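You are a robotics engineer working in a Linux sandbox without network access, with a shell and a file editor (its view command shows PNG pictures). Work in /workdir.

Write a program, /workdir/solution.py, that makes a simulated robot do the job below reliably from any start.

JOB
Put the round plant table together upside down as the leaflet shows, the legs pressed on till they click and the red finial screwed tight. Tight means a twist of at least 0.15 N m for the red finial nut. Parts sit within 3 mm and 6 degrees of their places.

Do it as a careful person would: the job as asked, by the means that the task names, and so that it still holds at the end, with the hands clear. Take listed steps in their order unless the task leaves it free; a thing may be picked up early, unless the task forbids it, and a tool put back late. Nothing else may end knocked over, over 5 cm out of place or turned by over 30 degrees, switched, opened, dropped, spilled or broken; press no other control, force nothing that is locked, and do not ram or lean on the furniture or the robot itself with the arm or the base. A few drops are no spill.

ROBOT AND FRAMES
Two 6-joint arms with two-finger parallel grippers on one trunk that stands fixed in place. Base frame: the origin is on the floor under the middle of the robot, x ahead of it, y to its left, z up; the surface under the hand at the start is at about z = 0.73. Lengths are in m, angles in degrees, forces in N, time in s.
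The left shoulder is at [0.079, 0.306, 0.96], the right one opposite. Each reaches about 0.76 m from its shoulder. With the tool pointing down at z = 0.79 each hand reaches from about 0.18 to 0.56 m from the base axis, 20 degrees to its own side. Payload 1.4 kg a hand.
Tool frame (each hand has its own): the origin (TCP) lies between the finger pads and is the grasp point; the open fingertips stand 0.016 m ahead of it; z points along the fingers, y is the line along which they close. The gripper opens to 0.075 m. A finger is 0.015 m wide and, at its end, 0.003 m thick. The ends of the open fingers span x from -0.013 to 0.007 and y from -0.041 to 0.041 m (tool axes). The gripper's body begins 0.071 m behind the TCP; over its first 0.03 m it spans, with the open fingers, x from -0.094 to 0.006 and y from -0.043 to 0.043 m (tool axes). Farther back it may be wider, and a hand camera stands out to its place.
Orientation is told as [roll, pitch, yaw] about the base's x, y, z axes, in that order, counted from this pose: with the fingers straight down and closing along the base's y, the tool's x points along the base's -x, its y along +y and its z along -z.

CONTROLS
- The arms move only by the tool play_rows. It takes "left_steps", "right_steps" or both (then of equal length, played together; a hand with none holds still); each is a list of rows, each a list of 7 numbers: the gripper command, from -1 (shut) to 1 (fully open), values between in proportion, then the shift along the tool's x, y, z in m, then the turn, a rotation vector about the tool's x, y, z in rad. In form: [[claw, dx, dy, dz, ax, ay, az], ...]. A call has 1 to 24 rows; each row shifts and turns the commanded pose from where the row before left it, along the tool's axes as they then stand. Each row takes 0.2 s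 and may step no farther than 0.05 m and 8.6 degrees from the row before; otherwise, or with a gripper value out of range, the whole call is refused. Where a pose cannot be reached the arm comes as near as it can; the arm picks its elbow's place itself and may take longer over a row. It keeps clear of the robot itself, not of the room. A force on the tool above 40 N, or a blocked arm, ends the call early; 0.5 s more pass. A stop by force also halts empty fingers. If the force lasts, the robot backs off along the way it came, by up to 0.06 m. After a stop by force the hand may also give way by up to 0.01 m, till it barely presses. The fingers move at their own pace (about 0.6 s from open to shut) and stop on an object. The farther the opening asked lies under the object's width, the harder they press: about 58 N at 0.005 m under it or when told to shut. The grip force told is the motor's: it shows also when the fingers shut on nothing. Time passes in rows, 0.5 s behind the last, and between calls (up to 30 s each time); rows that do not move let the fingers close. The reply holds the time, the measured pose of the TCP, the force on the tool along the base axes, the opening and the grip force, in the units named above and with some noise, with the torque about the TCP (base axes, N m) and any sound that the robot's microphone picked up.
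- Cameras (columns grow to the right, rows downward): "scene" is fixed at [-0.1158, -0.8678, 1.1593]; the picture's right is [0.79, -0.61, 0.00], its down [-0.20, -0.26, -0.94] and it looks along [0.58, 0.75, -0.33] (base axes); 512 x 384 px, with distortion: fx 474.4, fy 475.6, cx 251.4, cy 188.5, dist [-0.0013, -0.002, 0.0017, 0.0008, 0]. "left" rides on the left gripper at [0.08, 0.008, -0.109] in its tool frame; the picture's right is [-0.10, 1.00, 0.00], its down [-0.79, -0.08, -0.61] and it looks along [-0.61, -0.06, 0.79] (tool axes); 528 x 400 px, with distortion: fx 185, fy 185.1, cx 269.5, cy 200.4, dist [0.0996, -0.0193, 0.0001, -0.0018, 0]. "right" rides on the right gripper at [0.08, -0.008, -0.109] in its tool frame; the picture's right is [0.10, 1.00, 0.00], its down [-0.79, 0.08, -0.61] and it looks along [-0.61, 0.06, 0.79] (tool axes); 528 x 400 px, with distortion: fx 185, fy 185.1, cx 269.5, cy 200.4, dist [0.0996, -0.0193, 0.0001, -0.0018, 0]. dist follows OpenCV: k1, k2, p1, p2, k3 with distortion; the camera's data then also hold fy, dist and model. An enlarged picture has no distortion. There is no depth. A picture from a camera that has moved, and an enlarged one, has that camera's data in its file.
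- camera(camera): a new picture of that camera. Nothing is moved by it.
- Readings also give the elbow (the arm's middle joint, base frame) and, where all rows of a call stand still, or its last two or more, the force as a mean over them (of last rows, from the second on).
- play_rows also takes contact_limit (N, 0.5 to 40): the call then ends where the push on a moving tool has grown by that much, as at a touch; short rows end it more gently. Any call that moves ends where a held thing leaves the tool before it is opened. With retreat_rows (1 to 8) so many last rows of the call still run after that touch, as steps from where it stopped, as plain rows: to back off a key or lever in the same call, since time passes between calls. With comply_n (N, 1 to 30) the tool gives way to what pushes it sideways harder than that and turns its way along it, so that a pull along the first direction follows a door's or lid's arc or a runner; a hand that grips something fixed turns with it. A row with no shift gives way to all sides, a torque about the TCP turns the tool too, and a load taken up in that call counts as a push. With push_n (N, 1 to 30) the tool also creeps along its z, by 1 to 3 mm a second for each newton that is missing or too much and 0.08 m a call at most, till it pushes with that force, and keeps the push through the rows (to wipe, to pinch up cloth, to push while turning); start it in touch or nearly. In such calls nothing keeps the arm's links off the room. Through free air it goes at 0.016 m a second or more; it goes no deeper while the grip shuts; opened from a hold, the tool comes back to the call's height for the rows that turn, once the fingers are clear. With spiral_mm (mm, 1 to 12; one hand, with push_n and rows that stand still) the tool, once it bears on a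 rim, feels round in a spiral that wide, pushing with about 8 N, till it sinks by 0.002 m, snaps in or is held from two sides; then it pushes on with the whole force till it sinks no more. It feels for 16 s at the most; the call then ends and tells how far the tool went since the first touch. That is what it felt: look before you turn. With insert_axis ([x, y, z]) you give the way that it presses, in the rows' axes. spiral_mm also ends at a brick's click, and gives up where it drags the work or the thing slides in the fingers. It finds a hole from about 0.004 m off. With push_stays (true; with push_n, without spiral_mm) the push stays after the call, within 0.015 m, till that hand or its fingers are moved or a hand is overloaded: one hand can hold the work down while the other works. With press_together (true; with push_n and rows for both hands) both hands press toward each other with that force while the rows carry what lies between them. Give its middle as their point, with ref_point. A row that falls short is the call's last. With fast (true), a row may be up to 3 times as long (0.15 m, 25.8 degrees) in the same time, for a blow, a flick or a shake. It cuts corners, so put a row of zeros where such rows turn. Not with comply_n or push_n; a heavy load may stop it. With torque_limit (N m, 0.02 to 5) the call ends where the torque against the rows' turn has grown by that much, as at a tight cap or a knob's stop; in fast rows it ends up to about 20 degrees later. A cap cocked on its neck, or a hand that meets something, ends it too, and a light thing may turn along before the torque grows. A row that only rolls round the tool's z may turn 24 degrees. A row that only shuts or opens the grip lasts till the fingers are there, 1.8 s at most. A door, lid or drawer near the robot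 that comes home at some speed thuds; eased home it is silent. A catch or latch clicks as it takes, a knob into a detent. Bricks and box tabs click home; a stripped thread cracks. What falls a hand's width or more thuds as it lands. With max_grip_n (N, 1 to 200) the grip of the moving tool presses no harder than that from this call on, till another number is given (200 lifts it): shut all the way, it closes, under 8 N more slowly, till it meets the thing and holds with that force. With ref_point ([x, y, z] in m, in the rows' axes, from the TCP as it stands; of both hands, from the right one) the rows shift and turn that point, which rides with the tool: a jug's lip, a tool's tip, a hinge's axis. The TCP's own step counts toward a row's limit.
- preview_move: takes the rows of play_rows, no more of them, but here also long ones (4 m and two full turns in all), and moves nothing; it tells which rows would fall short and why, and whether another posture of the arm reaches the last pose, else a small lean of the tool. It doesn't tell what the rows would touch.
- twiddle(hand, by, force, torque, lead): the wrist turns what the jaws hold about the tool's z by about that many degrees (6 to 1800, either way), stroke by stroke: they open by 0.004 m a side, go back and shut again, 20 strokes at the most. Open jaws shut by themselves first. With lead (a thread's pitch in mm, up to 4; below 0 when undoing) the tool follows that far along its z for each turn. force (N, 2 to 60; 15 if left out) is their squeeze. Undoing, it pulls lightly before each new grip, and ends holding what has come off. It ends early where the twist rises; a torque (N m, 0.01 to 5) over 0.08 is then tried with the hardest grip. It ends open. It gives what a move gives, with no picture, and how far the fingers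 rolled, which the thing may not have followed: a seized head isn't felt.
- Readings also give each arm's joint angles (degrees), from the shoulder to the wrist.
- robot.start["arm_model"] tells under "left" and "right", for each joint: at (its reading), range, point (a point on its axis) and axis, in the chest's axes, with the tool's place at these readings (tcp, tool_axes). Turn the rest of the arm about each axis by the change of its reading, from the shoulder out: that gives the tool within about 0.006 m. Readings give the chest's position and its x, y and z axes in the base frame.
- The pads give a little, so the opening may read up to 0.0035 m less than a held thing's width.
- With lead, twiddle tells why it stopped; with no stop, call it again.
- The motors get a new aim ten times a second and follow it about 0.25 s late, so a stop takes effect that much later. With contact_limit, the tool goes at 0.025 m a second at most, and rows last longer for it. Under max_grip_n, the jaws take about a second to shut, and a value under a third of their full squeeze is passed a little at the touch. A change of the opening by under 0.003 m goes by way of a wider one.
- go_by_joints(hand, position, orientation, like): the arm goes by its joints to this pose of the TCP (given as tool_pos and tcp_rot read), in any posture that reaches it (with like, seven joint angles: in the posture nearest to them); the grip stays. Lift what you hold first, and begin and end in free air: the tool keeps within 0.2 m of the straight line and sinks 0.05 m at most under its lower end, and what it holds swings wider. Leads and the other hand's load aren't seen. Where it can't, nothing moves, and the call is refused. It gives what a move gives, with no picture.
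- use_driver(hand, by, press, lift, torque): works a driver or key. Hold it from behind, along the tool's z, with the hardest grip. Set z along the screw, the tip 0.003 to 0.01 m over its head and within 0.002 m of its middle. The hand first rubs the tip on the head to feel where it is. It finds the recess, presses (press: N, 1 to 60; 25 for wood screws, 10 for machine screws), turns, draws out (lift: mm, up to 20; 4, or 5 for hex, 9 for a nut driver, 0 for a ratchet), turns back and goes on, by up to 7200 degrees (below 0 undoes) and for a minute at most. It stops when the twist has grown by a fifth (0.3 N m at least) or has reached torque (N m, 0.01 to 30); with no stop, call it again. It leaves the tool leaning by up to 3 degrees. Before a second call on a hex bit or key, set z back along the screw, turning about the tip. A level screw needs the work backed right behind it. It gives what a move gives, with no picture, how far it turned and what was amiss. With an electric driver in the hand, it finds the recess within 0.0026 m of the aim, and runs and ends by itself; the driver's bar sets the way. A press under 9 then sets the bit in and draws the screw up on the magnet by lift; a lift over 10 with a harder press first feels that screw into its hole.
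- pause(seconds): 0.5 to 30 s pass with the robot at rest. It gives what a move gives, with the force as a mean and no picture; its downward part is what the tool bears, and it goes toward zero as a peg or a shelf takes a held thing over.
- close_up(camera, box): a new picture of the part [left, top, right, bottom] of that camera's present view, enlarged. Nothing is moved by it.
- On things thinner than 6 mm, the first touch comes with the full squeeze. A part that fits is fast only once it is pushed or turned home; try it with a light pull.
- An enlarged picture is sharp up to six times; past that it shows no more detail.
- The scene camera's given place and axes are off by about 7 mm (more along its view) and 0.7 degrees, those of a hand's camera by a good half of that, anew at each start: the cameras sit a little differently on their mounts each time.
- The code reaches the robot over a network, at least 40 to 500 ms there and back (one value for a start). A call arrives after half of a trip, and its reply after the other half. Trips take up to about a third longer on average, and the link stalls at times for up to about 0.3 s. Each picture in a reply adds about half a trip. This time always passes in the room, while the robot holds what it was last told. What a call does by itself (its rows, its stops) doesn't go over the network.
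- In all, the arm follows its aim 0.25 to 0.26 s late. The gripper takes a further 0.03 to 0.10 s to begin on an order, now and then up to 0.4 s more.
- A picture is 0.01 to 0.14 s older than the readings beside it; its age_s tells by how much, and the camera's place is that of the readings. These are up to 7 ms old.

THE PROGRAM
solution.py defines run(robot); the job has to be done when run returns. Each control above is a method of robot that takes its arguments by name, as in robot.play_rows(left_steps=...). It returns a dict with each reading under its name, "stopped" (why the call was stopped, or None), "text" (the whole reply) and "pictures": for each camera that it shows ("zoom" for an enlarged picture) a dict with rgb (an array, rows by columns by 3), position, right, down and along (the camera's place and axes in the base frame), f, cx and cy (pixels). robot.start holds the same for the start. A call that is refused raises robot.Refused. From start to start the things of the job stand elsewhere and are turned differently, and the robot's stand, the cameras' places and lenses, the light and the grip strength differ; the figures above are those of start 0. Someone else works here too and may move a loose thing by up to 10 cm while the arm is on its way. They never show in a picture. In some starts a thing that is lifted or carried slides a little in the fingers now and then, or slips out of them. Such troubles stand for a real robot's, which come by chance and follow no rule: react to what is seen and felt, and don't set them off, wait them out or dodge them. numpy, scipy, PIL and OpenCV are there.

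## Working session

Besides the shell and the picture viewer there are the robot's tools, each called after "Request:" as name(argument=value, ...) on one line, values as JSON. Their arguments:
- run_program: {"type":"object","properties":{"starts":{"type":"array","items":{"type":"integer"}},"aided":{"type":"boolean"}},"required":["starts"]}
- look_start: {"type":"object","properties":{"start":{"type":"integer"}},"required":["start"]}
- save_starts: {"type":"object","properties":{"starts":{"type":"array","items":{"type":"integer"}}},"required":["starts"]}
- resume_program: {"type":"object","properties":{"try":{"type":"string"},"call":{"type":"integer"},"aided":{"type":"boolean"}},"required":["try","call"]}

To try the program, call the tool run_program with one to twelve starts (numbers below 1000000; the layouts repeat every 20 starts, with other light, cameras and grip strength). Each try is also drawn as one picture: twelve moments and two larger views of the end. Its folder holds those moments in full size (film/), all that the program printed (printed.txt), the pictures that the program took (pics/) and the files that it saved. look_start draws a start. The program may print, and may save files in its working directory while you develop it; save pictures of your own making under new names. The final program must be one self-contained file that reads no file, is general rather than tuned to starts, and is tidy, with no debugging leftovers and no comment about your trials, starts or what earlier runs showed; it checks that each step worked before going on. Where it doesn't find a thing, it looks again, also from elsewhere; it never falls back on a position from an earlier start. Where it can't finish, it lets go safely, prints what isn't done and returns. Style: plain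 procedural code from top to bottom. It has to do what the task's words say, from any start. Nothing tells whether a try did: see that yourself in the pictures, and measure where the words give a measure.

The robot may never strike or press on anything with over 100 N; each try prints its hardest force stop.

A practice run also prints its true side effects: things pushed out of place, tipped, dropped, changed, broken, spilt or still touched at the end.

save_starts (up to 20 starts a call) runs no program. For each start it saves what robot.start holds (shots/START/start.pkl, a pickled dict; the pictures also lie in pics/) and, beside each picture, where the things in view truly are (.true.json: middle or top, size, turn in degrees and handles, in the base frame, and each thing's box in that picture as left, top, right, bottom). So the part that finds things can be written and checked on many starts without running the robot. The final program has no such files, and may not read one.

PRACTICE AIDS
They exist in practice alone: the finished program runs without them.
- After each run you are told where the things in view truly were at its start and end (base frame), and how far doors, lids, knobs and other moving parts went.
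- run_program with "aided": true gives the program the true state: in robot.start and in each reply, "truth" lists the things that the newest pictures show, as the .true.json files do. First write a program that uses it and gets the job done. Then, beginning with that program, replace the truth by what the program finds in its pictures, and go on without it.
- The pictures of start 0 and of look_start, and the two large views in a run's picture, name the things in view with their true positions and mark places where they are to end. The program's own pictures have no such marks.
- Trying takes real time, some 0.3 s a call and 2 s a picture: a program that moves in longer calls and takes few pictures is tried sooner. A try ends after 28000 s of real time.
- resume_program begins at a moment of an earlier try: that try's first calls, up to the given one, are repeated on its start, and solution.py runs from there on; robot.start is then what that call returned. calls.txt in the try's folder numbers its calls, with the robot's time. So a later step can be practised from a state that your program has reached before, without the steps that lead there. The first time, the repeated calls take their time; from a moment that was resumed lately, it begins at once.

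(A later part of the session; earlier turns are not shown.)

```bash
cd /workdir; cat src/i_work.py src/y_dev.py main.py
```

```text
# --------------------------------------------------------------------------------------------- taking and leaving parts

def park(world, arm):
    """Takes an arm out of the way, to its own side."""
    goal = np.array([55 * arm['side'], 0, 10, 80, 0, 0]) * DEG
    if length(goal - arm['angles']) > 5 * DEG:
        travel(world, arm, goal)


def held_part(arm):
    return dict(arm['held'], T=hand_pose(arm) @ arm['grip'])


def measure_grip(world, arm, view, shift, tilt):
    """Measures how the held part sits between the fingers, and tells if that worked.

    Since it was last known it has likely moved by no more than shift and tilt; a farther slide needs plainer evidence.
    """
    hand, part = hand_pose(arm), held_part(arm)
    pinch, axes = hand @ pose(PINCH), np.kron(np.eye(2), hand[:3, :3])
    bare, fits = dict(view, hands=hand_bodies(hand, arm['opening'])), []
    for widening, lean in ((1, 0), (3, 0), (3, -12), (3, 12), (4, -25), (4, 25)):
        information = axes @ spread(shift * [widening, 1, widening], tilt * widening) @ axes.T
        steps = search_steps(resolution(view, pinch[:3, 3]) * widening * (max(shift) + max(tilt) * 0.04) / MM)
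        fit = fit_pose([bare], [part], scenery(world), pinch, information, steps[:1] + steps,
                       pinch @ pose(rotation=turn(lean * DEG * Y)))
        slide = twist_between(pinch, fit['T'])
        fit = judge(world, [bare], {**part, **fit, 'T': fit['T'] @ inverse(pinch) @ part['T']}, scenery(world))
        fits.append(dict(fit, merit=fit['merit'] - min(0.08, 10 * length(slide[:3]) + 0.3 * length(slide[3:]))))
        if fit['share'] - fit['spill'] > 0.87:
            break
    best = max(fits, key=lambda fit: fit['merit'])
    note('grip', twist_between(np.eye(4), inverse(pinch) @ best['T'] @ inverse(part['T']) @ pinch), [(f['share'], f['merit']) for f in fits], best['count'], arm['opening'] / MM)  # DEV
    keep(world, 'grip', bare, part=part, best=best, hand=hand, opening=arm['opening'], shift=shift, tilt=tilt)  # DEV
    if best['share'] > 0.4:
        arm['grip'] = inverse(hand) @ best['T']
    return best['share'] > 0.4


def back_off(world, arm, way):
    """Moves the hand by as much of this way as the arm can reach."""
    for share in (1, 0.7, 0.4):
        T = shifted(hand_pose(arm), share * way)
        if room_in_joints(posture_for(arm, T)) > 0:
            return glide(world, arm, T)


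def let_go(world, arm, opening):
    """Eases the arm, opens the fingers and draws them back."""
    if arm['held']:
        arm['held']['T'], arm['held'] = held_part(arm)['T'], None
    ease(world, arm, opening)
    back_off(world, arm, -STAND_OFF * hand_pose(arm)[:3, 2])


def take(world, arm, part, step):
    """Picks a loose part up, unless a close look shows that it lies otherwise than the step was planned for."""
    before = part['T']
    park(world, other_arm(world, arm))
    travel(world, arm, reach(arm, step['tool'] @ pose(-STAND_OFF * Z)), step['opening'])
    examine(world, arm, part)
    if part['kind'] in ROUND:
        part['T'] = pose(part['T'][:3, 3], swing(before[:3, 2], part['T'][:3, 2]) @ before[:3, :3])
    tool = part['T'] @ inverse(before) @ step['tool']
    change = twist_between(step['tool'], tool)
    if length(change[:3]) > 0.008 or length(change[3:]) > 6 * DEG:
        return
    glide(world, arm, tool @ pose(-0.024 * Z))
    home_in(world, arm, tool @ pose(-0.022 * Z), [PINCH], (2, 6), 2, tool[:3, 2] / -tool[2, 2])
    glide(world, arm, tool @ pose(-0.001 * Z), pace=0.01)
    home_in(world, arm, tool, [PINCH], (2.5, 1.8), 3)
    set_fingers(world, arm, 0)
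    note('closed', arm['opening'] / MM, arm['squeeze'], twist_between(tool, hand_pose(arm)))  # DEV
    if not -5 * MM < arm['opening'] - step['width'] < 4 * MM + 0.02 * step['skew']:
        let_go(world, arm, max(step['opening'], arm['opening'] + 0.01))
        raise Setback('the fingers missed the %s' % part['kind'])
    offset = apply(inverse(hand_pose(arm)) @ tool, PINCH) - PINCH
    arm.update(held=part, grip=shifted(step['grip'], offset * [1, 0, 1]))
    world['views'] = []
    back_off(world, arm, LIFT * Z)
    view = look(world, arm['name'], surroundings(held_part(arm), 0.012))
    measure_grip(world, arm, view, np.array([2, 0.7, 2]) * MM, np.array([2, 3, 2]) * DEG + 0.2 * step['skew'])


def set_down(world, arm, step):
    """Leaves the held part on the felt."""
    travel(world, arm, reach(arm, shifted(step['tool'], 0.03 * Z)))
    observe(world, arm)
    glide(world, arm, shifted(step['tool'], 0.006 * Z))
    home_in(world, arm, shifted(step['tool'], 0.003 * Z), [PINCH], (1.5, 2), 2)
    bear(world, arm, [reach(arm, shifted(step['tool'], height * MM * Z)) for height in (1, -1, -3)], 0, PINCH)
    let_go(world, arm, step['opening'])


# ---------------------------------------------------------------------------------------------- joining the parts

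# How far each part slides on over its dowels, tenons or stud.
ENTRY = dict(rail=10 * MM, leg=16 * MM, lower=21 * MM, upper=21 * MM, nut=1 * MM, foot=9 * MM)
MOUTHS = {kind: np.array([solid['middle'] for solid in SOLIDS[kind]
                          if solid['paint'] == PAINT['hole'] and solid['middle'][2] < MM]) for kind in KIT}


def tool_over(world, arm, place, offset):
    """The hand's pose that holds its part at this offset from a place on the table's top."""
    return shifted(world['top']['T'] @ place, offset) @ inverse(arm['grip'])


def offsets_from(world, part, place):
    """How far the mouths of a part's holes are from where they belong."""
    return apply(part['T'], MOUTHS[part['kind']]) - apply(world['top']['T'] @ place, MOUTHS[part['kind']])


def sight(world, arm, place):
    """Finds the hand, the table and the held part in one close picture of the place."""
    around = ring(0.05, np.array([[-0.01], [0.02]]), np.arange(8) * np.pi / 4).reshape(-1, 3)
    view = look(world, arm['name'], np.vstack([apply(world['top']['T'] @ place, around), points_of(held_part(arm))]))
    if locate_hand(world, arm, [view]):
        locate_top(world, view)
    measure_grip(world, arm, view, np.array([1, 0.4, 1]) * MM, np.array([0.7, 2, 0.7]) * DEG)


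def stirring(count, force):
    """Level forces that go round, grow and end, to help a part find its way and slide on."""
    return ring(np.append(np.linspace(0.3, 1, count - 2), [0, 0]) * force, 0.0, np.arange(count) * 60 * DEG)


def press(world, arm, place, heights, forces, first=()):
    """Leads the held part through these heights over its place under these forces, and tells how high it stays."""
    postures = [*first, *(reach(arm, tool_over(world, arm, place, height * Z)) for height in heights)]
    bear(world, arm, postures, forces, arm['grip'][:3, 3])
    note('press', heights[-1] / MM, forces[-1] * MM, list(offsets_from(world, held_part(arm), place)), arm['force'] * MM)  # DEV
    return offsets_from(world, held_part(arm), place)[:, 2].max()


def start_on(world, arm, place, aside):
    """Lines the held part up just over its dowels and dips it onto them; tells how high it then is."""
    kind, seat = arm['held']['kind'], (world['top']['T'] @ place)[:3, 3]
    entry, shoulder = ENTRY[kind], np.eye(6)[1]
    # A leg comes down outside its corner, since the rails' ends leave it next to no room.
    outside = (kind == 'leg') * 0.08 * (seat - world['top']['T'][:3, 3]) * [1, 1, 0]
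    glide(world, arm, tool_over(world, arm, place, outside + (entry + 8 * MM) * Z))
    home_in(world, arm, tool_over(world, arm, place, outside + (entry + 7 * MM) * Z), apply(arm['grip'], MOUTHS[kind]), (4, 4), 3)
    sight(world, arm, place)
    # The dip is the shoulder's alone, which makes its way certain.
    motion = jacobian(joint_frames(arm, arm['angles']), seat + entry * Z)[:3] @ shoulder
    way = motion / -motion[2]
    home_in(world, arm, tool_over(world, arm, place, aside + (entry - 0.5 * MM) * Z - 4 * MM * way),
            apply(arm['grip'], MOUTHS[kind]), (0.7, 3), 7, way)
    gap = offsets_from(world, held_part(arm), place)[:, 2].max() - entry
    dip = [arm['angles'] + shoulder * depth / -motion[2] for depth in np.linspace(0.3, 1, 3) * (gap + 3.5 * MM)]
    return press(world, arm, place, entry - np.array([5, 6]) * MM, np.array([0, 0, 0, 0, 0, -1])[:, None] * Z, dip + dip[-1:])


def seat(world, arm, place, aside):
    """One try at putting the held part on its dowels or tenons and pressing it home; tells if it then sits."""
    part, entry = arm['held'], ENTRY[arm['held']['kind']]
    height = start_on(world, arm, place, aside)
    if abs(height - entry) < 3.5 * MM:
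        height = press(world, arm, place, [entry - 4 * MM] * 14, stirring(14, 2.2) - Z)
    if height > entry - 3.5 * MM:
        return False
    height = press(world, arm, place, [height / 2, 0, 0, 0], np.array([1, 3, 5, 5])[:, None] * -Z)
    for force in (7, 10):
        if 'clicked' in part if part['kind'] == 'leg' else height < 0.5 * MM:
            break
        height = press(world, arm, place, [0] * 10, stirring(10, 2) - force * Z)
    if part['kind'] == 'leg':
        return 'clicked' in part
    ease(world, arm)
    sight(world, arm, place)
    note('final', part['kind'], list(offsets_from(world, held_part(arm), place)))  # DEV
    return length(offsets_from(world, held_part(arm), place) + 0.7 * MM * Z).max() < 2.8 * MM


def mount(world, arm, place):
    """Joins the held part to the table, aiming a little aside each time if it does not go on."""
    part = arm['held']
    for attempt in range(6):
        aside = ring(1.2 * MM * (attempt > 1), 0.0, attempt * np.pi / 2)
        try:
            if (start_nut if part['kind'] == 'nut' else seat)(world, arm, place, aside):
                return
        except Stop:
            if 'clicked' in part:
                return
    back_off(world, arm, LIFT * Z)
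    raise Setback('the %s does not go on' % part['kind'])


def inspect(world, arm, newest):
    """Checks in a close picture that a part sits in its place, and its neighbours too; what doesn't is loose again."""
    view = look(world, arm['name'], surroundings(newest, 0.05))
    if not locate_hand(world, arm, [view]):
        return
    locate_top(world, view)
    for part in landmarks(world)[2:]:
        if 'clicked' in part or 'turned' in part or distances([newest], points_of(part)).min() > 0.01:
            continue
        seated = fit_part(world, [view], part, spread(0.6 * MM, DEG), 0.002, without(scenery(world), part))
        note('confirm', part['kind'], part is newest, list(offsets_from(world, seated, part['place'])), seated['share'], seated['seen'])  # DEV
        keep(world, 'confirm', view, part=dict(part), best=seated) if part is newest else None  # DEV
        if seated['seen'] > 0.4 and seated['share'] < 0.7:
            free = measure_part(world, view, part)
            if free['share'] > max(0.7, seated['share'] + 0.2) and length(offsets_from(world, free, part['place'])).max() > 3 * MM:
                print('The %s is not in its place.' % part['kind'])
                part.update(free)
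                del part['place']
            elif has_gone(world, view, part):
                forget(world, part)


# -------------------------------------------------------------------------------------------------- the finial nut

THREAD = 6 * MM
PITCH = 1 * MM
TIGHT = 0.15
NUT_OPENING = 41 * MM


def spun(T, angle):
    """T turned clockwise about its own upright axis."""
    return T @ pose(rotation=turn(-angle * Z))


def stroke_for(world, arm, T, grip):
    """The pose from which the hand can turn a nut at T farthest with this grip, and how far that is."""
    starts = np.array([spun(T, angle) for angle in np.arange(0, 360, 15) * DEG])
    usable = strain(arm, starts @ inverse(grip)) < 1.0
    usable[usable] = np.isfinite(crowding(arm, starts[usable] @ inverse(grip), NUT_OPENING, make_body('nut', T), scenery(world)))
    runs = [len(list(itertools.takewhile(bool, np.roll(usable, -first)[:13]))) for first in range(24)]
    first = max(range(24), key=lambda first: runs[first] + 0.5 * usable[first - 1] + 0.4 * usable[(first + 13) % 24])
    return starts[first], (runs[first] - 1) * 15 * DEG


def arc(arm, T, first, last):
    """The postures that lead the hand round a nut at T, between these angles."""
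    angles = np.linspace(first, last, 2 + int(abs(last - first) / (15.5 * DEG)))
    return [reach(arm, spun(T, angle) @ inverse(arm['grip'])) for angle in angles[1:]]


def wind(world, arm, T, first, last, push, **options):
    """Turns the nut at T between these angles, unless the move is stopped; tells the angle reached."""
    try:
        bear(world, arm, arc(arm, T, first, last), -push * Z, arm['grip'][:3, 3], pace=0.045, **options)
    except Stop:
        return (first + last) / 2 + twist_between(hand_pose(arm) @ arm['grip'], spun(T, (first + last) / 2))[5]
    return last


def twist_felt(arm, T):
    return arm['torque'][2] + np.cross(hand_pose(arm)[:3, 3] - T[:3, 3], arm['force'])[2]


def start_nut(world, arm, place, aside):
    """One try at starting the held nut on its stud; tells if it then holds against a light push to either side."""
    if start_on(world, arm, place, aside) > ENTRY['nut'] + 3 * MM:
        return False
    T, span = stroke_for(world, arm, world['top']['T'] @ place, arm['grip'])
    wind(world, arm, T, 0, span, 3, torque_limit=0.3)
    posture, ends = arm['angles'], []
    for way in (1, -1):
        bear(world, arm, [posture] * 3, way * 1.5 * hand_pose(arm)[:3, 1], arm['grip'][:3, 3])
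        ends.append(middle_of(held_part(arm)))
    note('final nut play', ends[0] - ends[1])  # DEV
    if length(ends[0] - ends[1]) < 5.5 * MM:
        bear(world, arm, [posture] * 3, 0, arm['grip'][:3, 3])
        return True
    follow(world, arm, arc(arm, shifted(T, 3 * MM * Z), span, 0))
    return False


def grip_nut(world, arm, T):
    home_in(world, arm, T @ inverse(arm['grip']), [PINCH], (2, 2), 2)
    set_fingers(world, arm, 0)
    if not 21 * MM < arm['opening'] < 27 * MM:
        let_go(world, arm, NUT_OPENING)
        raise Setback('the fingers missed the nut')


def go_to_nut(world, T):
    """Brings the hand that can turn a nut at T farthest over it; tells the arm and its stroke."""
    grips = grips_on('nut')[0]
    grips = inverse(grips[np.isclose(spread_out(grips, PINCH[None])[:, 0, 2], 10.5 * MM) & (grips[:, 2, 2] < -0.75)])
    offers = [(arm, grip, *stroke_for(world, arm, T, grip)) for arm in world['arms'].values() for grip in grips]
    arm, grip, T, span = max(offers, key=lambda offer: offer[3] - offer[1][2, 2] - length(hand_pose(offer[0])[:3, 3] - T[:3, 3]))
    note('stroke', arm['name'], span / DEG, grip)  # DEV
    if span <= 0:
        raise Setback('no hand can turn the nut')
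    park(world, other_arm(world, arm))
    travel(world, arm, reach(arm, T @ inverse(grip) @ pose(-0.04 * Z)), NUT_OPENING)
    locate_top(world, observe(world, arm))
    arm['grip'] = grip
    return arm, T[:3, :3], span


def tighten(world, nut):
    """Screws the started nut down stroke by stroke; once it binds, by small steps till the twist is well past tight."""
    down = shifted(places_for('nut')[0], -THREAD * Z)
    arm, start, span = go_to_nut(world, world['top']['T'] @ down)
    glide(world, arm, pose(nut['T'][:3, 3], start) @ inverse(arm['grip']))
    # While the nut runs free, the twist that is felt is only the friction of the thread and of the joints.
    running, rises, angle, binds = nut.setdefault('running', [0.1]), [], 0, False
    while nut.setdefault('turned', 0) < 1.5 * 2 * np.pi * THREAD / PITCH:
        T = pose(nut['T'][:3, 3], start)
        if angle > span - 4 * DEG:
            ease(world, arm, NUT_OPENING)
            follow(world, arm, arc(arm, shifted(T, 2 * MM * Z), angle, 0), pace=0.045)
            angle = 0
        if arm['claw'] > -1:
            grip_nut(world, arm, T)
        before = angle
        if binds:
            # Bearing down keeps the table from turning along.
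            angle = wind(world, arm, T, angle, angle + 4 * DEG, 7)
            rises.append(twist_felt(arm, T) - np.median(running))
            binds = len(rises) < 3 or max(rises[-3:]) > TIGHT / 2
        else:
            angle = wind(world, arm, T, angle, span, 4, torque_limit=0.25)
            running, rises = running + [twist_felt(arm, T)] * int(angle == span), []
            binds = angle != span
        note('wind', angle / DEG, twist_felt(arm, T), inverse(T) @ hand_pose(arm) @ arm['grip'])  # DEV
        nut.update(turned=nut['turned'] + max(angle - before, 4 * DEG), running=running)
        nut['place'] = shifted(down, max(THREAD - PITCH * nut['turned'] / (2 * np.pi), 0) * Z)
        set_top(world, world['top']['T'])
        if len(rises) > 8 or sum(rises[-2:]) / 2 > 1.5 * TIGHT:
            break
    let_go(world, arm, NUT_OPENING)
    view = look(world, arm['name'], surroundings(nut, 0.04))
    locate_hand(world, arm, [view])
    locate_top(world, view)
    fit = fit_part(world, [view], nut, spread((0.5 * MM, 0.5 * MM, 2 * MM), DEG), 0.004, without(scenery(world), nut))
    note('final tight', rises, nut['turned'] / DEG, offsets_from(world, fit, down)[0], fit['share'])  # DEV
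    keep(world, 'confirm', view, part=dict(nut), best=fit)  # DEV
    if sum(rises[-2:]) / 2 < TIGHT or offsets_from(world, fit, down)[0, 2] > 2 * MM:
        raise Setback('the nut is not down and tight')
    nut['tight'] = True


# --------------------------------------------------------------------------------------------------- the whole job

def install(world, part):
    """Brings a loose part to its place, with as many changes of grip as that takes."""
    place = next_place(world, part)
    goal = world['top']['T'] @ place
    for _ in range(14):
        step = next_step(world, part, goal)
        arm = step['arm']
        if not arm['held']:
            take(world, arm, part, step)
        elif step['T'] is not goal:
            set_down(world, arm, step)
        else:
            T = stroke_for(world, arm, goal, arm['grip'])[0] if part['kind'] == 'nut' else step['tool'] @ arm['grip']
            place = level_pose(place @ inverse(goal) @ T, place[2, 3])
            travel(world, arm, reach(arm, tool_over(world, arm, place, LIFT * Z)))
            locate_top(world, observe(world, arm))
            mount(world, arm, place)
            part.update(place=place, T=world['top']['T'] @ place)
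            arm['held'] = None
            let_go(world, arm, step['opening'])
            return inspect(world, arm, part)
    raise Setback('the %s gets no nearer to its place' % part['kind'])


def still_to_do(world):
    """The steps that are left, in the leaflet's order: kinds of parts to put on, and the tightening."""
    built = [part['kind'] for part in world['parts'] if 'place' in part]
    built += ['tightening' for part in world['parts'] if 'tight' in part]
    order = ('rail', 'leg', 'lower', 'upper', 'nut', 'tightening', 'foot')
    return [kind for kind in order for _ in range(KIT.get(kind, 1) - built.count(kind))]


def choose_part(world, kind):
    """The part to go on with: one that is in hand, else the handiest of this kind that has given the least trouble."""
    for arm in world['arms'].values():
        if arm['held']:
            return arm['held']
    if missing_kinds(world):
        search(world, [kind])
    parts = [part for part in loose_parts(world) if part['kind'] == kind]
    if not parts:
        raise Setback('no %s is to be seen' % kind)
    return min(parts, key=lambda part: part.get('tries', 0) + min(length(middle_of(part) - arm['base'])
                                                                  for arm in world['arms'].values()))


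def assemble(world):
    """Works through the steps; after a setback it tries again, till too many have come without any headway."""
    setbacks, fewest = 0, len(still_to_do(world))
    while still_to_do(world) and setbacks < 7:
        kind = still_to_do(world)[0]
        try:
            checkpoint(world)  # DEV
            if kind == 'tightening':
                note('===== tighten')  # DEV
                tighten(world, next(part for part in world['parts'] if part['kind'] == 'nut'))
            else:
                part = choose_part(world, kind)
                note('=====', part['kind'], part['T'])  # DEV
                part['tries'] = part.get('tries', 0) + 1
                install(world, part)
        except Setback as setback:
            print('Setback:', setback)
            note('SETBACK', setback)  # DEV
        left = len(still_to_do(world))
        setbacks, fewest = (setbacks + 1) * (left >= fewest), min(left, fewest)


# DEVBLOCK
import pickle, time, traceback
NOTES = []
CLOCK = [0.0, 0]
ECHO = [False]
def fmt(a):
    if isinstance(a, np.ndarray):
        if a.shape == (6,): return '[%.1f %.1f %.1f|%.2f %.2f %.2f]' % (*(a[:3] / MM), *(a[3:] / DEG))
        if a.shape == (3,): return '(%.1f %.1f %.1f)' % tuple(a / MM)
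        if a.shape == (4, 4): return '<%.1f %.1f %.1f yaw %.1f tilt %.1f>' % (*(a[:3, 3] / MM), np.arctan2(a[1, 0], a[0, 0]) / DEG, np.arccos(np.clip(a[2, 2], -1, 1)) / DEG)
        return np.array2string(a, precision=3, suppress_small=True)
    if isinstance(a, (float, np.floating)): return '%.3g' % a
    if isinstance(a, (list, tuple)): return '[' + ' '.join(fmt(b) for b in a) + ']'
    return str(a)
def note(*a):
    line = '%d %.0fs ' % (CLOCK[1], CLOCK[0]) + ' '.join(fmt(b) for b in a)
    NOTES.append(line)
    if ECHO[0]: print(line)
class Recorder:
    def __init__(self, robot):
        self.robot, self.start, self.Refused, self.log = robot, robot.start, robot.Refused, []
    def __getattr__(self, name):
        def call(**k):
            t = time.time()
            try:
                r = getattr(self.robot, name)(**k)
            except self.Refused as e:
                self.log.append((name, k, str(e), 0)); note('REFUSED', name, e); raise
            self.log.append((name, k, r, time.time() - t))
            CLOCK[0] = r.get('clock', CLOCK[0]); CLOCK[1] = len(self.log)
            extra = [l for l in r['text'].split('\n') if not l.startswith(('clock', 'left_', 'right_', 'chest', 'taken', 'left joints', 'right joints')) and 'times; it has' not in l]
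            if extra or r['stopped']: note('TEXT', name, r['stopped'], extra)
            return r
        return call
def dev_run(job, robot):
    rec = Recorder(robot); t = time.time(); c = time.process_time()
    try:
        job(rec)
    except Exception:
        print(traceback.format_exc()[-900:])
    print('calls', len(rec.log), 'pics', sum(n in ('camera', 'close_up') for n, *_ in rec.log), 'real %.0f cpu %.0f' % (time.time() - t, time.process_time() - c))
    open('notes.txt', 'w').write('\n'.join(NOTES) + '\n')
    pickle.dump(KEPT, open('kept.pkl', 'wb'))
    slim = lambda r: r if isinstance(r, str) else dict(r, pictures={c: {k: v for k, v in p.items() if k != 'rgb'} for c, p in r['pictures'].items()})
    pickle.dump((rec.start, [(n, k, slim(r), t) for n, k, r, t in rec.log]), open('log.pkl', 'wb'))
KEPT = []
def keep(world, tag, view, **more):
    v = dict(view, rgb=cv2.imencode('.png', view['rgb'].astype(np.uint8))[1]); v.pop('maps', None)
    KEPT.append(dict(tag=tag, call=CLOCK[1], view=v, scenery=[dict(b) for b in scenery(world)], gains=dict(world['gains']), **more))
def checkpoint(world):
    pickle.dump(dict(world, robot=None, lenses={k: dict(v, rgb=None) for k, v in world['lenses'].items()}, views=[]), open('world_%d.pkl' % CLOCK[1], 'wb'))
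def restore(robot, path):
    world = pickle.load(open(path, 'rb')); world['robot'] = robot
    return world


def job(robot):
    world = make_world(robot)
    get_bearings(world)
    for arm in world['arms'].values():
        reset_aim(world, arm)
    search(world, KIT)
    print('missing', missing_kinds(world), CLOCK)
    assemble(world)
    for arm in world['arms'].values():
        park(world, arm)
    print('not done', still_to_do(world))

def run(robot):
    dev_run(job, robot)
```

```bash
cd /workdir; cat t23.py; echo ------; cat t14.py; echo ------; cat t12.py; echo -----; cat tab.py; echo ----; cat n.sh; echo ----; cat rs.sh; echo; cat t19.py; echo ---; cat kv.py; cat ed.py; ls runs; ls runs/017*
```

```text
from dev import *
import dev
k=[k for k in kept(folder(sys.argv[1])) if k['call']==int(sys.argv[2])][0]
S=k['scenery'];part=k['part'];S=[b for b in S if not (b.get('kind')==part['kind'] and np.allclose(b['T'],part['T']))]
w=dict(gains=k['gains'],board=S[0],top=S[1],fixtures=S[2:4],random=np.random.default_rng(0));dev.scenery=lambda w:S
ims=[overlay(k['view'],[part,S[0]],k['view']['hands'],sc=2,sp=4,gain=1.3)[:700,300:800]]
for info,r in ((LOOSE,0.005),(STANDING,0.005),(LOOSE,0.002)):
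    f=fit_part(w,[k['view']],part,info,r,S);print(fmt(f['T']),f['share'],f['merit'])
    ims.append(overlay(k['view'],[f],k['view']['hands'],sc=2,sp=4,gain=1.3)[:700,300:800])
save(ims,4)
------
from dev import *
W=pickle.load(open('W.pkl','rb'))
for s in dict.fromkeys(map(int,sys.argv[1:])):
    w=W[s];w['unknown']=[];w.setdefault('random',np.random.default_rng(0));w['parts']=true_bodies(truths(s),w);out=[];t0=time.time()
    for p in w['parts']:
        if p['tilt']<80:
            g=ground_under(w,points_of(p))[:,2].max()
            if p['T'][2,3]<g: p['T'][2,3]=g
    for kind in KIT:
        for p in sorted([p for p in w['parts'] if p['kind']==kind],key=lambda p:min(length(middle_of(p)-a['base']) for a in w['arms'].values())):
            pl=next_place(w,p);goal=w['top']['T']@pl;NOTES.clear();t=time.time()
            try:
                st=next_step(w,p,goal);txt=NOTES[-1][10:].replace('[0 0] ','').replace('right','R').replace('left','L')
            except Setback as e: txt='FAIL '+kind
            if len(sys.argv)==2 or 'FAIL' in txt or txt.count('[')>3 or float(txt.split()[1])>4: print(s,fmt(middle_of(p)),txt,'%.1fs'%(time.time()-t))
            p.update(T=goal,place=pl)
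    print(s,'total %.0fs'%(time.time()-t0))
------
from dev import *
for s in map(int,sys.argv[1:] or (0,2,3,5,7,12,14,17)):
    w=load_world(f'runs/009_start{s}/world.pkl');t=time.time();w['gains']={};NOTES.clear()
    find_parts(w,w['views'])
    print(s,'%.1fs'%(time.time()-t),len(NOTES),compare(w,s))
if len(sys.argv)==2:
    print('\n'.join(NOTES));save([overlay(v,w['parts'],scenery(w)+v['hands'],sc=1) for v in w['views'][:1]+w['views'][3:]])
-----
import json,pickle,sys
import numpy as np
for s in map(int,sys.argv[1:]):
    t=json.load(open(f'shots/{s}/pics/000_scene.true.json'))['things']
    d=pickle.load(open(f'shots/{s}/start.pkl','rb'))
    print('==',s,d['pictures']['scene']['position'])
    names=sorted(set(x['name'] for x in t))
    out=[]
    for n in names:
        short=n.split()[-1]
        out.append(short+': '+' '.join('(%d,%d,%d;%d%s)'%(*[round(c*1000) for c in x['centre']],x.get('yaw',999),',T%d'%x['tilt'] if x.get('tilt') else '') for x in t if x['name']==n and 'centre' in x))
    o=' | '.join(out)
    o=o.replace('top: (405,-90,755;-90) | ','').replace('leg: (490,265,817;-90) (490,203,817;-90) (490,141,817;-90) (490,79,817;-90) | ','')
    print('  '+o)
    for x in t:
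        if 'yaw' not in x: print(x)
----
#!/bin/bash
# n.sh run start from to [pattern]
awk -v a=$3 -v b=$4 '$1>=a && $1<=b' /workdir/runs/$(printf %03d $1)_start$2/notes.txt | grep -E "${5:-.}" | sed -E 's/ \[\[.*\]\]$//; s/^([0-9]+) [0-9]+s/\1/' | cut -c1-${W:-220}
----
#!/bin/bash
# rs.sh folder call [number of steps to do]
echo $1 $2 > /workdir/resume.txt
sed "s/^    assemble(world)/    n = len(still_to_do(world)) - ${3:-99}; full = still_to_do; globals()['still_to_do'] = lambda w: full(w)[:len(full(w)) - n] if n > 0 else full(w)\n    assemble(world)/" m11.py > /tmp/m.py; ./mk.sh /tmp/m.py

from dev import *
st,log=pickle.load(open(folder(sys.argv[1])+'/log.pkl','rb'))
a,b=map(int,sys.argv[2:4])
for i,(n,k,r,t) in enumerate(log,1):
    if a<=i<=b and not isinstance(r,str):
        h=k.get('hand') or ('left' if 'left_steps' in k else 'right' if 'right_steps' in k else k.get('camera'))
        if h+'_tool_pos' in r: print(i,n,h,len(k.get(h+'_steps',[])),r[h+'_tool_pos'],r[h+'_tcp_rot'],r[h+'_joint angles'],r[h+'_opening'],r[h+'_ft_torque'])
        if len(sys.argv)>4 and 'truth' in r and n!='play_rows':
            for t in things(r):
                if sys.argv[4] in t['name']: print('   ',i,{k:v for k,v in t.items() if k not in('name','box','size')})
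---
from dev import *
ims=[]
for a in sys.argv[1:]:
    K=kept(folder(a))
    for c in map(int,a.split(':')[2].split(',')): ims.append(show_kept(K[c] if c<0 else min(K,key=lambda k:abs(k['call']-c))))
save(ims,min(3,len(ims)))
def sub(p,*pairs):
    p='/workdir/src/'+p;s=open(p).read()
    for a,b in pairs:
        assert s.count(a)==1,(p,a,s.count(a))
        s=s.replace(a,b)
    open(p,'w').write(s)
def func(p,name,text):
    import re
    p='/workdir/src/'+p;s=open(p).read()
    a=s.index('\ndef '+name+'(')+1;m=re.search(r'\n\n\n(?=\S)',s[a:]);b=a+m.start()+1 if m else len(s)
    text=text.strip('\n')
    open(p,'w').write(s[:a]+text+'\n'+s[b:] if text else s[:a-2]+s[b:])
002_start1
003_start1
004_start1
005_start1
005_start13
005_start5
005_start7
006_start0
007_start0
008_start0
009_start0
009_start12
009_start14
009_start17
009_start2
009_start3
009_start5
009_start7
010_start18
010_start6
011_start18
011_start6
012_start10
012_start11
012_start18
012_start6
013_start10
013_start11
013_start18
013_start6
014_start18
015_start0
016_start11
017_start20
017_start21
017_start22
017_start24
017_start27
017_start28
017_start32
017_start34
runs/017_start20:
calls.txt
film
film.png
kept.pkl
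log.pkl
notes.txt
pics
printed.txt
solution.py
world_10.pkl
world_111.pkl
world_136.pkl
world_160.pkl
world_190.pkl
world_212.pkl
world_235.pkl
world_264.pkl
world_296.pkl
world_34.pkl
world_396.pkl
world_421.pkl
world_447.pkl
world_483.pkl
world_61.pkl
world_88.pkl

runs/017_start21:
calls.txt
film
film.png
kept.pkl
log.pkl
notes.txt
pics
printed.txt
solution.py
world_104.pkl
world_132.pkl
world_155.pkl
world_184.pkl
world_205.pkl
world_209.pkl
world_235.pkl
world_251.pkl
world_255.pkl
world_31.pkl
world_55.pkl
world_8.pkl
world_80.pkl

runs/017_start22:
calls.txt
film
film.png
kept.pkl
log.pkl
notes.txt
pics
printed.txt
solution.py
world_10.pkl
world_160.pkl
world_195.pkl
world_217.pkl
world_241.pkl
world_263.pkl
world_288.pkl
world_311.pkl
world_348.pkl
world_38.pkl
world_423.pkl
world_488.pkl
world_550.pkl
world_61.pkl
world_612.pkl
world_675.pkl
world_93.pkl

runs/017_start24:
calls.txt
film
film.png
kept.pkl
log.pkl
notes.txt
pics
printed.txt
solution.py
world_111.pkl
world_135.pkl
world_147.pkl
world_159.pkl
world_170.pkl
world_190.pkl
world_207.pkl
world_218.pkl
world_27.pkl
world_4.pkl
world_46.pkl
world_64.pkl

runs/017_start27:
calls.txt
film
film.png
kept.pkl
log.pkl
notes.txt
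pics
printed.txt
solution.py
world_110.pkl
world_115.pkl
world_12.pkl
world_170.pkl
world_195.pkl
world_218.pkl
world_240.pkl
world_264.pkl
world_286.pkl
world_311.pkl
world_335.pkl
world_420.pkl
world_445.pkl
world_471.pkl
world_495.pkl
world_61.pkl
world_85.pkl

runs/017_start28:
calls.txt
film
film.png
kept.pkl
log.pkl
notes.txt
pics
printed.txt
solution.py
world_109.pkl
world_175.pkl
world_202.pkl
world_284.pkl
world_314.pkl
world_33.pkl
world_336.pkl
world_368.pkl
world_411.pkl
world_446.pkl
world_547.pkl
world_560.pkl
world_584.pkl
world_6.pkl
world_608.pkl
world_633.pkl
world_83.pkl

runs/017_start32:
calls.txt
film
film.png
kept.pkl
log.pkl
notes.txt
pics
printed.txt
solution.py
world_144.pkl
world_171.pkl
world_194.pkl
world_221.pkl
world_248.pkl
world_273.pkl
world_296.pkl
world_323.pkl
world_4.pkl
world_40.pkl
world_456.pkl
world_485.pkl
world_524.pkl
world_570.pkl
world_63.pkl
world_86.pkl

runs/017_start34:
calls.txt
film
film.png
kept.pkl
log.pkl
notes.txt
pics
printed.txt
solution.py
world_31.pkl
world_34.pkl
world_40.pkl
world_44.pkl
world_55.pkl
world_62.pkl
world_8.pkl
```

```bash
cd /workdir; python3 tab.py 0 1 2 3 4 5 6 7 8 9 10 11 12 13 14 15 16 17 18 19 | cut -c1-600
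```

```text
== 0 [-0.1158 -0.8678  1.1593]
  nut: (259,264,748;-81) | hole: (305,-355,753;-90) | stud: (370,-355,756;-90) | rail: (580,-478,751;172,T8) (548,-317,754;30) (443,-358,754;175) (578,-417,751;21,T8) | foot: (243,-15,744;17,T28) (460,361,740;6) (423,180,749;14) (594,216,740;19)
== 1 [ 0.0122 -0.9287  1.2067]
  nut: (330,271,748;28) | hole: (574,-276,736;94) | stud: (397,-401,752;-89,T20) | rail: (351,-310,754;-79) (416,-232,754;-179) (212,-330,745;-142) (548,-519,745;53) | foot: (310,120,749;-29) (593,262,740;-18,T180) (199,0,740;145) (241,127,740;-46)
== 2 [ 0.0557 -0.9745  1.0704]
  nut: (566,54,743;-174,T30) | hole: (306,-318,745;-179) | stud: (480,-263,752;-4,T19) | rail: (415,-531,736;-23,T90) (396,-407,754;90) (256,-187,754;95) (452,-354,754;125) | foot: (297,374,740;74) (572,289,740;46) (213,-106,740;38) (569,109,743;-67,T24)
== 3 [-0.0554 -0.914   1.0873]
  nut: (352,368,739;99) | hole: (353,-396,746;-124,T5) | stud: (206,-263,739;88) | rail: (579,-245,745;-90) (529,-516,736;16,T90) (576,-425,736;-93,T90) (363,-247,754;10) | foot: (564,217,744;25,T50) (536,161,749;0) (313,76,749;53) (443,203,749;-171)
== 4 [ 0.0413 -0.9265  1.1069]
  nut: (233,-24,739;-3) | hole: (309,-341,753;86) | stud: (370,-355,756;-90) | rail: (548,-333,754;-92) (486,-247,754;-163) (220,-239,750;18,T7) (427,-481,754;114) | foot: (346,133,749;8) (582,175,740;161) (498,335,740;97) (258,250,749;147) | cloth: (560,429,746;999)
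{'name': 'yellow cloth', 'centre': [0.56, 0.429, 0.746], 'corners': [[0.547, 0.339, 0.738], [0.655, 0.355, 0.746], [0.656, 0.505, 0.732], [0.483, 0.511, 0.739]], 'top_z': 0.789, 'own_corners': [[0.547, 0.525, 0.731], [0.475, 0.428, 0.731], [0.547, 0.339, 0.738], [0.656, 0.505, 0.732]], 'lies_open': 0.3, 'box': [211, 134, 287, 157]}
== 5 [ 0.1743 -0.9577  1.0737]
  nut: (318,92,739;46,T180) | top: (505,-90,755;-90) | hole: (405,-355,753;-90) | stud: (470,-355,756;-90) | leg: (590,265,817;-90) (590,203,817;-90) (590,141,817;-90) (590,79,817;-90) | rail: (316,-319,736;-77,T90) (625,-477,754;47) (682,-332,736;77,T90) (517,-268,754;-108) | foot: (450,151,749;176) (468,353,740;-105,T180) (529,117,749;118) (673,18,740;-103)
== 6 [-0.1226 -0.8599  1.0717]
  nut: (290,283,748;-97) | hole: (305,-355,753;-90) | stud: (370,-355,756;-90) | rail: (477,-279,754;99) (582,-457,751;12,T7) (580,-241,745;103) (482,-387,754;5) | foot: (577,82,740;-112) (543,256,749;15) (404,180,749;0) (203,71,740;-143)
== 7 [0.1133 1.1598 1.2787]
  nut: (277,620,748;-27) | top: (405,360,755;-90) | hole: (305,95,753;-90) | stud: (370,95,756;-90) | leg: (490,715,817;-90) (490,653,817;-90) (490,591,817;-90) (490,529,817;-90) | rail: (220,208,750;20,T7) (444,-47,753;127,T12) (458,197,754;164) (686,-1,745;126) | foot: (216,482,740;172) (573,531,740;18) (223,388,740;37) (572,364,740;18)
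== 8 [ 0.068  -1.7757  1.1866]
  nut: (600,221,739;-141) | hole: (305,-355,753;-90) | stud: (370,-355,756;-90) | rail: (567,-496,752;123,T14) (339,-407,754;90) (574,-367,751;-11,T8) (551,-332,754;-180) | foot: (366,287,749;-121) (361,392,740;60) (259,162,749;-79) (334,73,749;98) | cloth: (560,429,746;999)
{'name': 'yellow cloth', 'centre': [0.56, 0.429, 0.746], 'corners': [[0.547, 0.339, 0.738], [0.655, 0.355, 0.746], [0.656, 0.505, 0.732], [0.483, 0.511, 0.739]], 'top_z': 0.789, 'own_corners': [[0.547, 0.525, 0.731], [0.475, 0.428, 0.731], [0.547, 0.339, 0.738], [0.656, 0.505, 0.732]], 'lies_open': 0.3, 'box': [242, 184, 288, 199]}
== 9 [0.1919 1.515  1.093 ]
  nut: (216,580,739;-140) | top: (405,360,755;-90) | hole: (567,-8,746;-29,T6) | stud: (219,154,739;-90) | leg: (490,715,817;-90) (490,653,817;-90) (490,591,817;-90) (490,529,817;-90) | rail: (458,103,754;137) (546,155,754;-89) (266,95,754;-95) (429,-39,754;-84) | foot: (316,555,749;-14) (578,513,740;-109) (433,617,749;-31) (280,627,749;4)
== 10 [-0.0082 -1.2777  1.2997]
  nut: (226,0,739;-175) | hole: (305,-355,753;-90) | stud: (370,-355,756;-90) | rail: (424,-305,754;-80) (567,-505,751;-28,T13) (227,-332,750;-38,T8) (603,-375,745;84) | foot: (297,187,749;85) (578,242,740;-5) (579,111,740;-61) (353,283,749;-129)
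== 11 [-0.0495 -0.9213  1.2181]
  nut: (584,-40,739;179) | hole: (305,-355,753;-90) | stud: (370,-355,756;-90) | rail: (211,-339,745;-98) (485,-448,754;87) (552,-328,754;175) (573,-466,751;175,T8) | foot: (394,224,749;-53) (475,336,740;177) (580,7,740;-62) (276,247,749;-47)
== 12 [ 0.3627 -0.9211  1.1668]
  nut: (486,365,739;-147) | top: (505,-90,755;-90) | hole: (397,-381,753;85) | stud: (384,-244,748;177) | leg: (590,265,817;-90) (590,203,817;-90) (590,141,817;-90) (590,79,817;-90) | rail: (490,-320,754;-114) (337,-359,745;-85) (721,-381,745;-144) (525,-465,754;0) | foot: (420,227,749;143) (430,324,743;-70,T20) (489,244,749;-139) (673,179,740;-165)
== 13 [ 0.0182 -0.8848  1.2744]
  board: (405,-90,740;-90) | hole: (315,-341,753;-95) | stud: (390,-376,753;-76,T3) | rail: (580,-214,745;81) (588,-427,750;-19,T7) (450,-295,754;-90) (214,-343,750;27,T6) | foot: (548,161,749;-36) (572,107,740;104) (275,131,749;93) (412,-247,749;-180)
== 14 [-0.0949 -0.9729  1.1025]
  nut: (279,282,748;-139) | hole: (220,-101,736;79) | stud: (348,-337,753;91,T27) | rail: (588,-108,736;-83,T90) (249,-341,753;128,T15) (583,21,736;77,T90) (579,-495,736;-98,T90) | foot: (293,91,749;0) (481,376,740;171) (353,198,749;-91) (377,95,749;-117)
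== 15 [ 0.2742 -0.9989  1.1749]
  nut: (567,232,743;-18,T30) | hole: (305,-355,753;-90) | stud: (386,-359,754;-103,T3) | rail: (551,-262,754;85) (576,-380,751;-169,T8) (267,-344,754;-81) (590,-477,736;91,T90) | foot: (422,337,740;-131) (606,180,740;-134) (352,339,740;25) (279,205,749;-103)
== 16 [ 0.0895 -1.0035  1.082 ]
  nut: (202,-235,739;-85) | hole: (305,-355,753;-90) | stud: (376,-410,756;-101) | rail: (472,-372,754;178) (584,-480,745;85) (479,-276,754;94) (578,-378,750;-132,T9) | foot: (312,261,749;60) (443,255,749;100) (304,128,749;7) (263,74,749;133)
== 17 [-0.446   1.8256  1.5099]
  nut: (631,760,748;-174) | top: (406,410,755;-102) | hole: (253,172,753;-102) | stud: (325,184,756;78) | leg: (563,739,817;-102) (550,679,817;-102) (537,618,817;-102) (524,557,817;-102) | rail: (566,109,745;-28) (282,175,754;84) (226,247,754;-83) (453,240,754;166) | foot: (353,586,749;-18) (229,483,740;-92) (300,631,749;-125) (243,365,749;-133)
== 18 [-0.3132 -1.1016  1.397 ]
  nut: (443,89,748;-161) | hole: (305,-355,753;-90) | stud: (548,-436,748;-77) | rail: (574,-234,750;121,T12) (420,-463,754;90) (431,-346,754;110) (487,-364,754;83) | foot: (315,303,749;-40) (580,99,740;-23) (332,232,749;-105) (582,-69,740;32)
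== 19 [ 0.3685 -0.9639  1.0633]
  nut: (202,69,739;-68) | hole: (305,-355,753;-90) | stud: (450,-255,748;-2) | rail: (576,-340,736;-88,T90) (425,-402,754;56) (207,-317,745;-131) (662,-393,745;-179) | foot: (337,238,749;-143) (569,311,740;103) (434,136,749;-87) (360,73,749;22)
```

```bash
cd /workdir; cat dev.py; cat m11.py; cat t22.py; cat runs/017_start27/printed.txt | tail -12; ./n.sh 17 27 471 600 | tail -22
```

```text
import glob,pickle,time,sys,json
import os
if os.path.exists("/workdir/v/m.png"): os.remove("/workdir/v/m.png")
exec(compile(''.join(open(f).read() for f in sorted(glob.glob('/workdir/src/[a-y]_*.py'))),'/workdir/build.py','exec'))
open('/workdir/build.py','w').write(''.join(open(f).read() for f in sorted(glob.glob('/workdir/src/[a-y]_*.py'))))
np.set_printoptions(precision=2,suppress=True,linewidth=200)
KIND={'walnut apron rail':'rail','walnut bun foot':'foot','stretcher with the stud':'lower','stretcher with the middle hole':'upper','turned table leg':'leg','red finial nut':'nut','round plant table top':'top'}
def things(r):
    t=r['truth']; return t['things'] if isinstance(t,dict) else t
def true_board(tr):
    t=([t for t in tr if t['name'].endswith('table top')]+[dict(centre=[.405,-.09],yaw=-90)])[0]
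    return pose([*t['centre'][:2],0.73],turn(Z*(t['yaw']+90)*DEG))
def tw(t): return np.r_[t[:3]/MM,t[3:]/DEG]
def overlay(view,bodies,others=[],sc=2,sp=3,gain=1):
    im=cv2.resize(np.clip(view['rgb'][:,:,::-1]*gain,0,255).astype(np.uint8),None,fx=sc,fy=sc,interpolation=cv2.INTER_CUBIC)
    e=visible_edges(view,bodies,others,sp)
    for p,o in zip(e['pixels'],e['outline']):
        p=np.round((p+0.5)*sc-0.5).astype(int); im[p[1],p[0]]=(0,255,0) if o else (255,0,255)
    return im
def save(ims,n=3,name='v/m.png'):
    H=max(i.shape[0] for i in ims); W=max(i.shape[1] for i in ims)
    o=[cv2.copyMakeBorder(i,0,H-i.shape[0],0,W-i.shape[1],0) for i in ims]
    while len(o)%n: o.append(o[0]*0)
    cv2.imwrite('/workdir/'+name,np.vstack([np.hstack(o[i:i+n]) for i in range(0,len(o),n)]))
def tool(r,h):
    a=np.array(r[h+'_tcp_rot'])*DEG
    return pose(r[h+'_tool_pos'],turn(a[2]*Z)@turn(a[1]*Y)@turn(a[0]*X)@np.diag([-1.,1,-1]))
import types
def truths(s):
    out=[]
    for c in ('scene','left','right'):
        for t in json.load(open(f'/workdir/shots/{s}/pics/000_{c}.true.json'))['things']:
            if t['name'] in KIND and not any(o['centre']==t['centre'] for o in out): out.append(t)
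    return out
def start_world(s):
    st=pickle.load(open(f'/workdir/shots/{s}/start.pkl','rb'))
    w=make_world(types.SimpleNamespace(start=st));get_bearings(w);return w
HALF=dict(rail=15,foot=9.8,nut=9,leg=78,lower=9.5,upper=6)
def true_bodies(tr,w=None):
    D=np.eye(4) if w is None else w['board']['T']@inverse(true_board(tr));out=[]
    for t in tr:
        k=KIND.get(t['name'],'top')
        if k=='top': continue
        tilt=t.get('tilt',0);R=turn(t['yaw']*DEG*Z)@turn((tilt if tilt>80 else 0)*DEG*X)
        out.append(make_body(k,D@pose(t['centre'],R)@pose(-HALF[k]*MM*Z),tilt=tilt))
    return out
def mapim(w,v):
    m=material_maps(w,v);im=np.zeros(v['rgb'].shape)
    for n,c in dict(walnut=(0,255,0),red=(0,0,255),cherry=(255,0,255),beech=(255,200,100)).items(): im+=((m[n]+1)/2*(m[n]!=0))[...,None]*c
    im[m['red']==0]=60
    return im.clip(0,255).astype(np.uint8)
def load_world(f):
    w=pickle.load(open(f,'rb'))
    for v in w['views']: v['rgb']=np.float32(v['rgb'])
    return w
def compare(w,s):
    P=true_bodies(truths(s%20),w);out=[];used=[]
    for p in P:
        c=[q for q in w['parts'] if q['kind']==p['kind']]
        q=min(c,key=lambda q:length(middle_of(q)-middle_of(p)),default=None)
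        e=99 if q is None else length(middle_of(q)-middle_of(p))/MM
        if e>15: out.append('MISS %s(%d,%d)'%(p['kind'],*middle_of(p)[:2]*1000));continue
        used.append(q);tl=np.arccos(q['T'][2,2])/DEG
        if e>3 or abs(tl-p['tilt'])>8: out.append('%s(%d,%d) e%.0f T%d/%d'%(p['kind'],*middle_of(p)[:2]*1000,e,tl,p['tilt']))
    return '; '.join(out+['FALSE %s%s'%(q['kind'],fmt(q['T'])) for q in without(w['parts'],*used)])
def replay(folder):
    st,log=pickle.load(open(folder+'/log.pkl','rb'));arms={n:make_arm(st,n) for n in HANDS};out=[]
    nom={n:dict(a,errors=np.zeros((6,6))) for n,a in arms.items()};cmd={n:a['read'] for n,a in arms.items()}
    for i,(n,k,r,t) in enumerate(log,1):
        if isinstance(r,str): continue
        h=k.get('hand') or ('left' if 'left_steps' in k else 'right' if 'right_steps' in k else k.get('camera'))
        if h not in arms: continue
        a=arms[h];aims=[]
        if n=='go_by_joints': cmd[h]=joint_frames(a,a['angles'])[-1]
        for row in k.get(h+'_steps',[]):
            cmd[h]=cmd[h]@nudged(np.eye(4),np.array(row[1:]));aims.append(posture_for(nom[h],cmd[h]))
        before=a['angles']
        if h+'_tcp_rot' not in r: continue
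        read_arm(a,r)
        if r['stopped']: cmd[h]=a['read']
        out.append(dict(i=i,name=n,hand=h,aims=aims,aim=posture_for(nom[h],cmd[h]),angles=a['angles'],before=before,clock=r['clock']))
    return out
def kept(folder):
    K=pickle.load(open(folder+'/kept.pkl','rb'))
    for k in K: k['view']['rgb']=np.float32(cv2.imdecode(k['view']['rgb'],1))
    return K
def show_kept(k,sc=1,gain=1.3):
    v=k['view'];B=[k['best']] if 'best' in k else []
    if k['tag']!='examine': B+=[b for b in k['scenery'] if b.get('kind')=='top' or 'place' in b]
    im=overlay(v,B,v['hands'],sc=sc,sp=5,gain=gain);cv2.putText(im,'%s %d'%(k['tag'],k['call']),(5,15),0,0.5,(255,255,255));return im
def folder(a):
    r,s=a.split(':')[:2];return '/workdir/runs/%03d_start%s'%(int(r),s)


def job(robot):
    import glob
    f, call = open('/workdir/resume.txt').read().split()
    world = restore(robot, '/workdir/runs/%s/world_%s.pkl' % (f, call))
    if 'left_tcp_rot' in robot.start: take_reply(world, robot.start)
    for part in world['parts']:
        if part['kind'] == 'leg' and 'place' in part: part['clicked'] = True
    assemble(world)
    print('not done', still_to_do(world))

def run(robot):
    dev_run(job, robot)
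from dev import *
import dev
C=eval(sys.argv[1])
if C: dev.CONTRAST[2]=C[:3];dev.FAINT=C[3:]
kinds=sys.argv[2].split(',');res={};nb=0
dev.keep=lambda *a,**k: last.update(k)
last={}
rnd=np.random.default_rng(0)
for f in sorted(glob.glob('runs/*/kept.pkl')):
    f=os.path.dirname(f)
    if f<'runs/'+(sys.argv[3] if len(sys.argv)>3 else '011'): continue
    st,log=pickle.load(open(f+'/log.pkl','rb'))
    if 'truth' not in st: continue
    for k in pickle.load(open(f+'/kept.pkl','rb')):
        if k['tag']!='grip' or k['part']['kind'] not in kinds or 'shift' not in k: continue
        k['view']['rgb']=np.float32(cv2.imdecode(k['view']['rgb'],1));kind=k['part']['kind']
        S=k['scenery'];D=S[0]['T']@inverse(true_board(things(st)))
        tr=[apply(D,t['centre']) for t in things(log[k['call']-1][2]) if KIND.get(t['name'])==kind]
        if not tr: continue
        c=min(tr,key=lambda c:length(c-middle_of(k['part'])))
        dev.hand_pose=lambda arm:k['hand'];dev.scenery=lambda w:S
        w=dict(gains=k['gains'],board=S[0],top=S[1],fixtures=S[2:4])
        T0=k['part']['T']
        if length(c-middle_of(k['part']))>0.004 and kind in('nut','foot'): T0=pose(c-MIDDLES[kind])
        for p in (0,1):
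            P=k['hand']@pose(PINCH)
            T=P@nudged(np.eye(4),p*rnd.normal(size=6)*[.003,0,.003,0,.1,0])@inverse(P)@T0
            arm=dict(held=k['part'],grip=inverse(k['hand'])@T,opening=k['opening'])
            measure_grip(w,arm,k['view'],k['shift'],k['tilt'])
            e=length(middle_of(last['best'])-c)/MM;res.setdefault((kind,p),[]).append((e,last['best']['share']))
            if e>3.5: print(f[5:],k['call'],kind,p,'%.1f'%e,NOTES[-1][5:130])
        k['view']=None
for k,v in sorted(res.items()): v=np.array(v);print(k,len(v),'err med %.1f p90 %.1f'%(np.median(v[:,0]),np.percentile(v[:,0],90)),'share med %.2f min %.2f'%(np.median(v[:,1]),v[:,1].min()))
missing [] [21.2, 12]
Setback: out of the left arm's reach
Setback: no grip leads the foot to its place
Setback: no grip leads the foot to its place
Setback: no grip leads the foot to its place
Setback: no grip leads the foot to its place
Setback: no grip leads the foot to its place
Setback: no grip leads the foot to its place
Setback: no grip leads the foot to its place
not done ['foot']
calls 496 pics 117 real 1320 cpu 83
491 locate left [-0.1 -0.2 -0.2|-0.03 -0.11 -0.05] 0.869 612 0.168
491 top [0.0 0.0 0.0|0.00 0.00 0.01] [-1.0 -0.0 9.0|0.00 0.00 -0.30] 0.859 509
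491 grip [0.3 0.0 -0.3|0.31 0.32 -0.04] [[0.875 1.09]] 41.1 26.9
491 final foot [(-0.7 -0.2 -0.8)]
495 locate left [-0.6 -0.4 -0.1|-0.12 0.07 -0.09] 0.852 701 0.226
495 top [0.0 -0.0 -0.0|0.00 -0.00 0.01] [-1.0 -0.0 9.0|0.00 -0.00 -0.29] 0.837 561
495 confirm upper False [(0.5 -0.2 -0.5) (0.9 0.2 -0.5)] 0.915 0.684
495 confirm foot True [(-0.8 -0.2 -0.5)] 0.924 0.952
495 ===== foot <672.2 32.0 728.4 yaw 0.7 tilt 8.5>
495 SETBACK no grip leads the foot to its place
495 ===== foot <672.2 32.0 728.4 yaw 0.7 tilt 8.5>
495 SETBACK no grip leads the foot to its place
495 ===== foot <672.2 32.0 728.4 yaw 0.7 tilt 8.5>
495 SETBACK no grip leads the foot to its place
495 ===== foot <672.2 32.0 728.4 yaw 0.7 tilt 8.5>
495 SETBACK no grip leads the foot to its place
495 ===== foot <672.2 32.0 728.4 yaw 0.7 tilt 8.5>
495 SETBACK no grip leads the foot to its place
495 ===== foot <672.2 32.0 728.4 yaw 0.7 tilt 8.5>
495 SETBACK no grip leads the foot to its place
495 ===== foot <672.2 32.0 728.4 yaw 0.7 tilt 8.5>
495 SETBACK no grip leads the foot to its place
```

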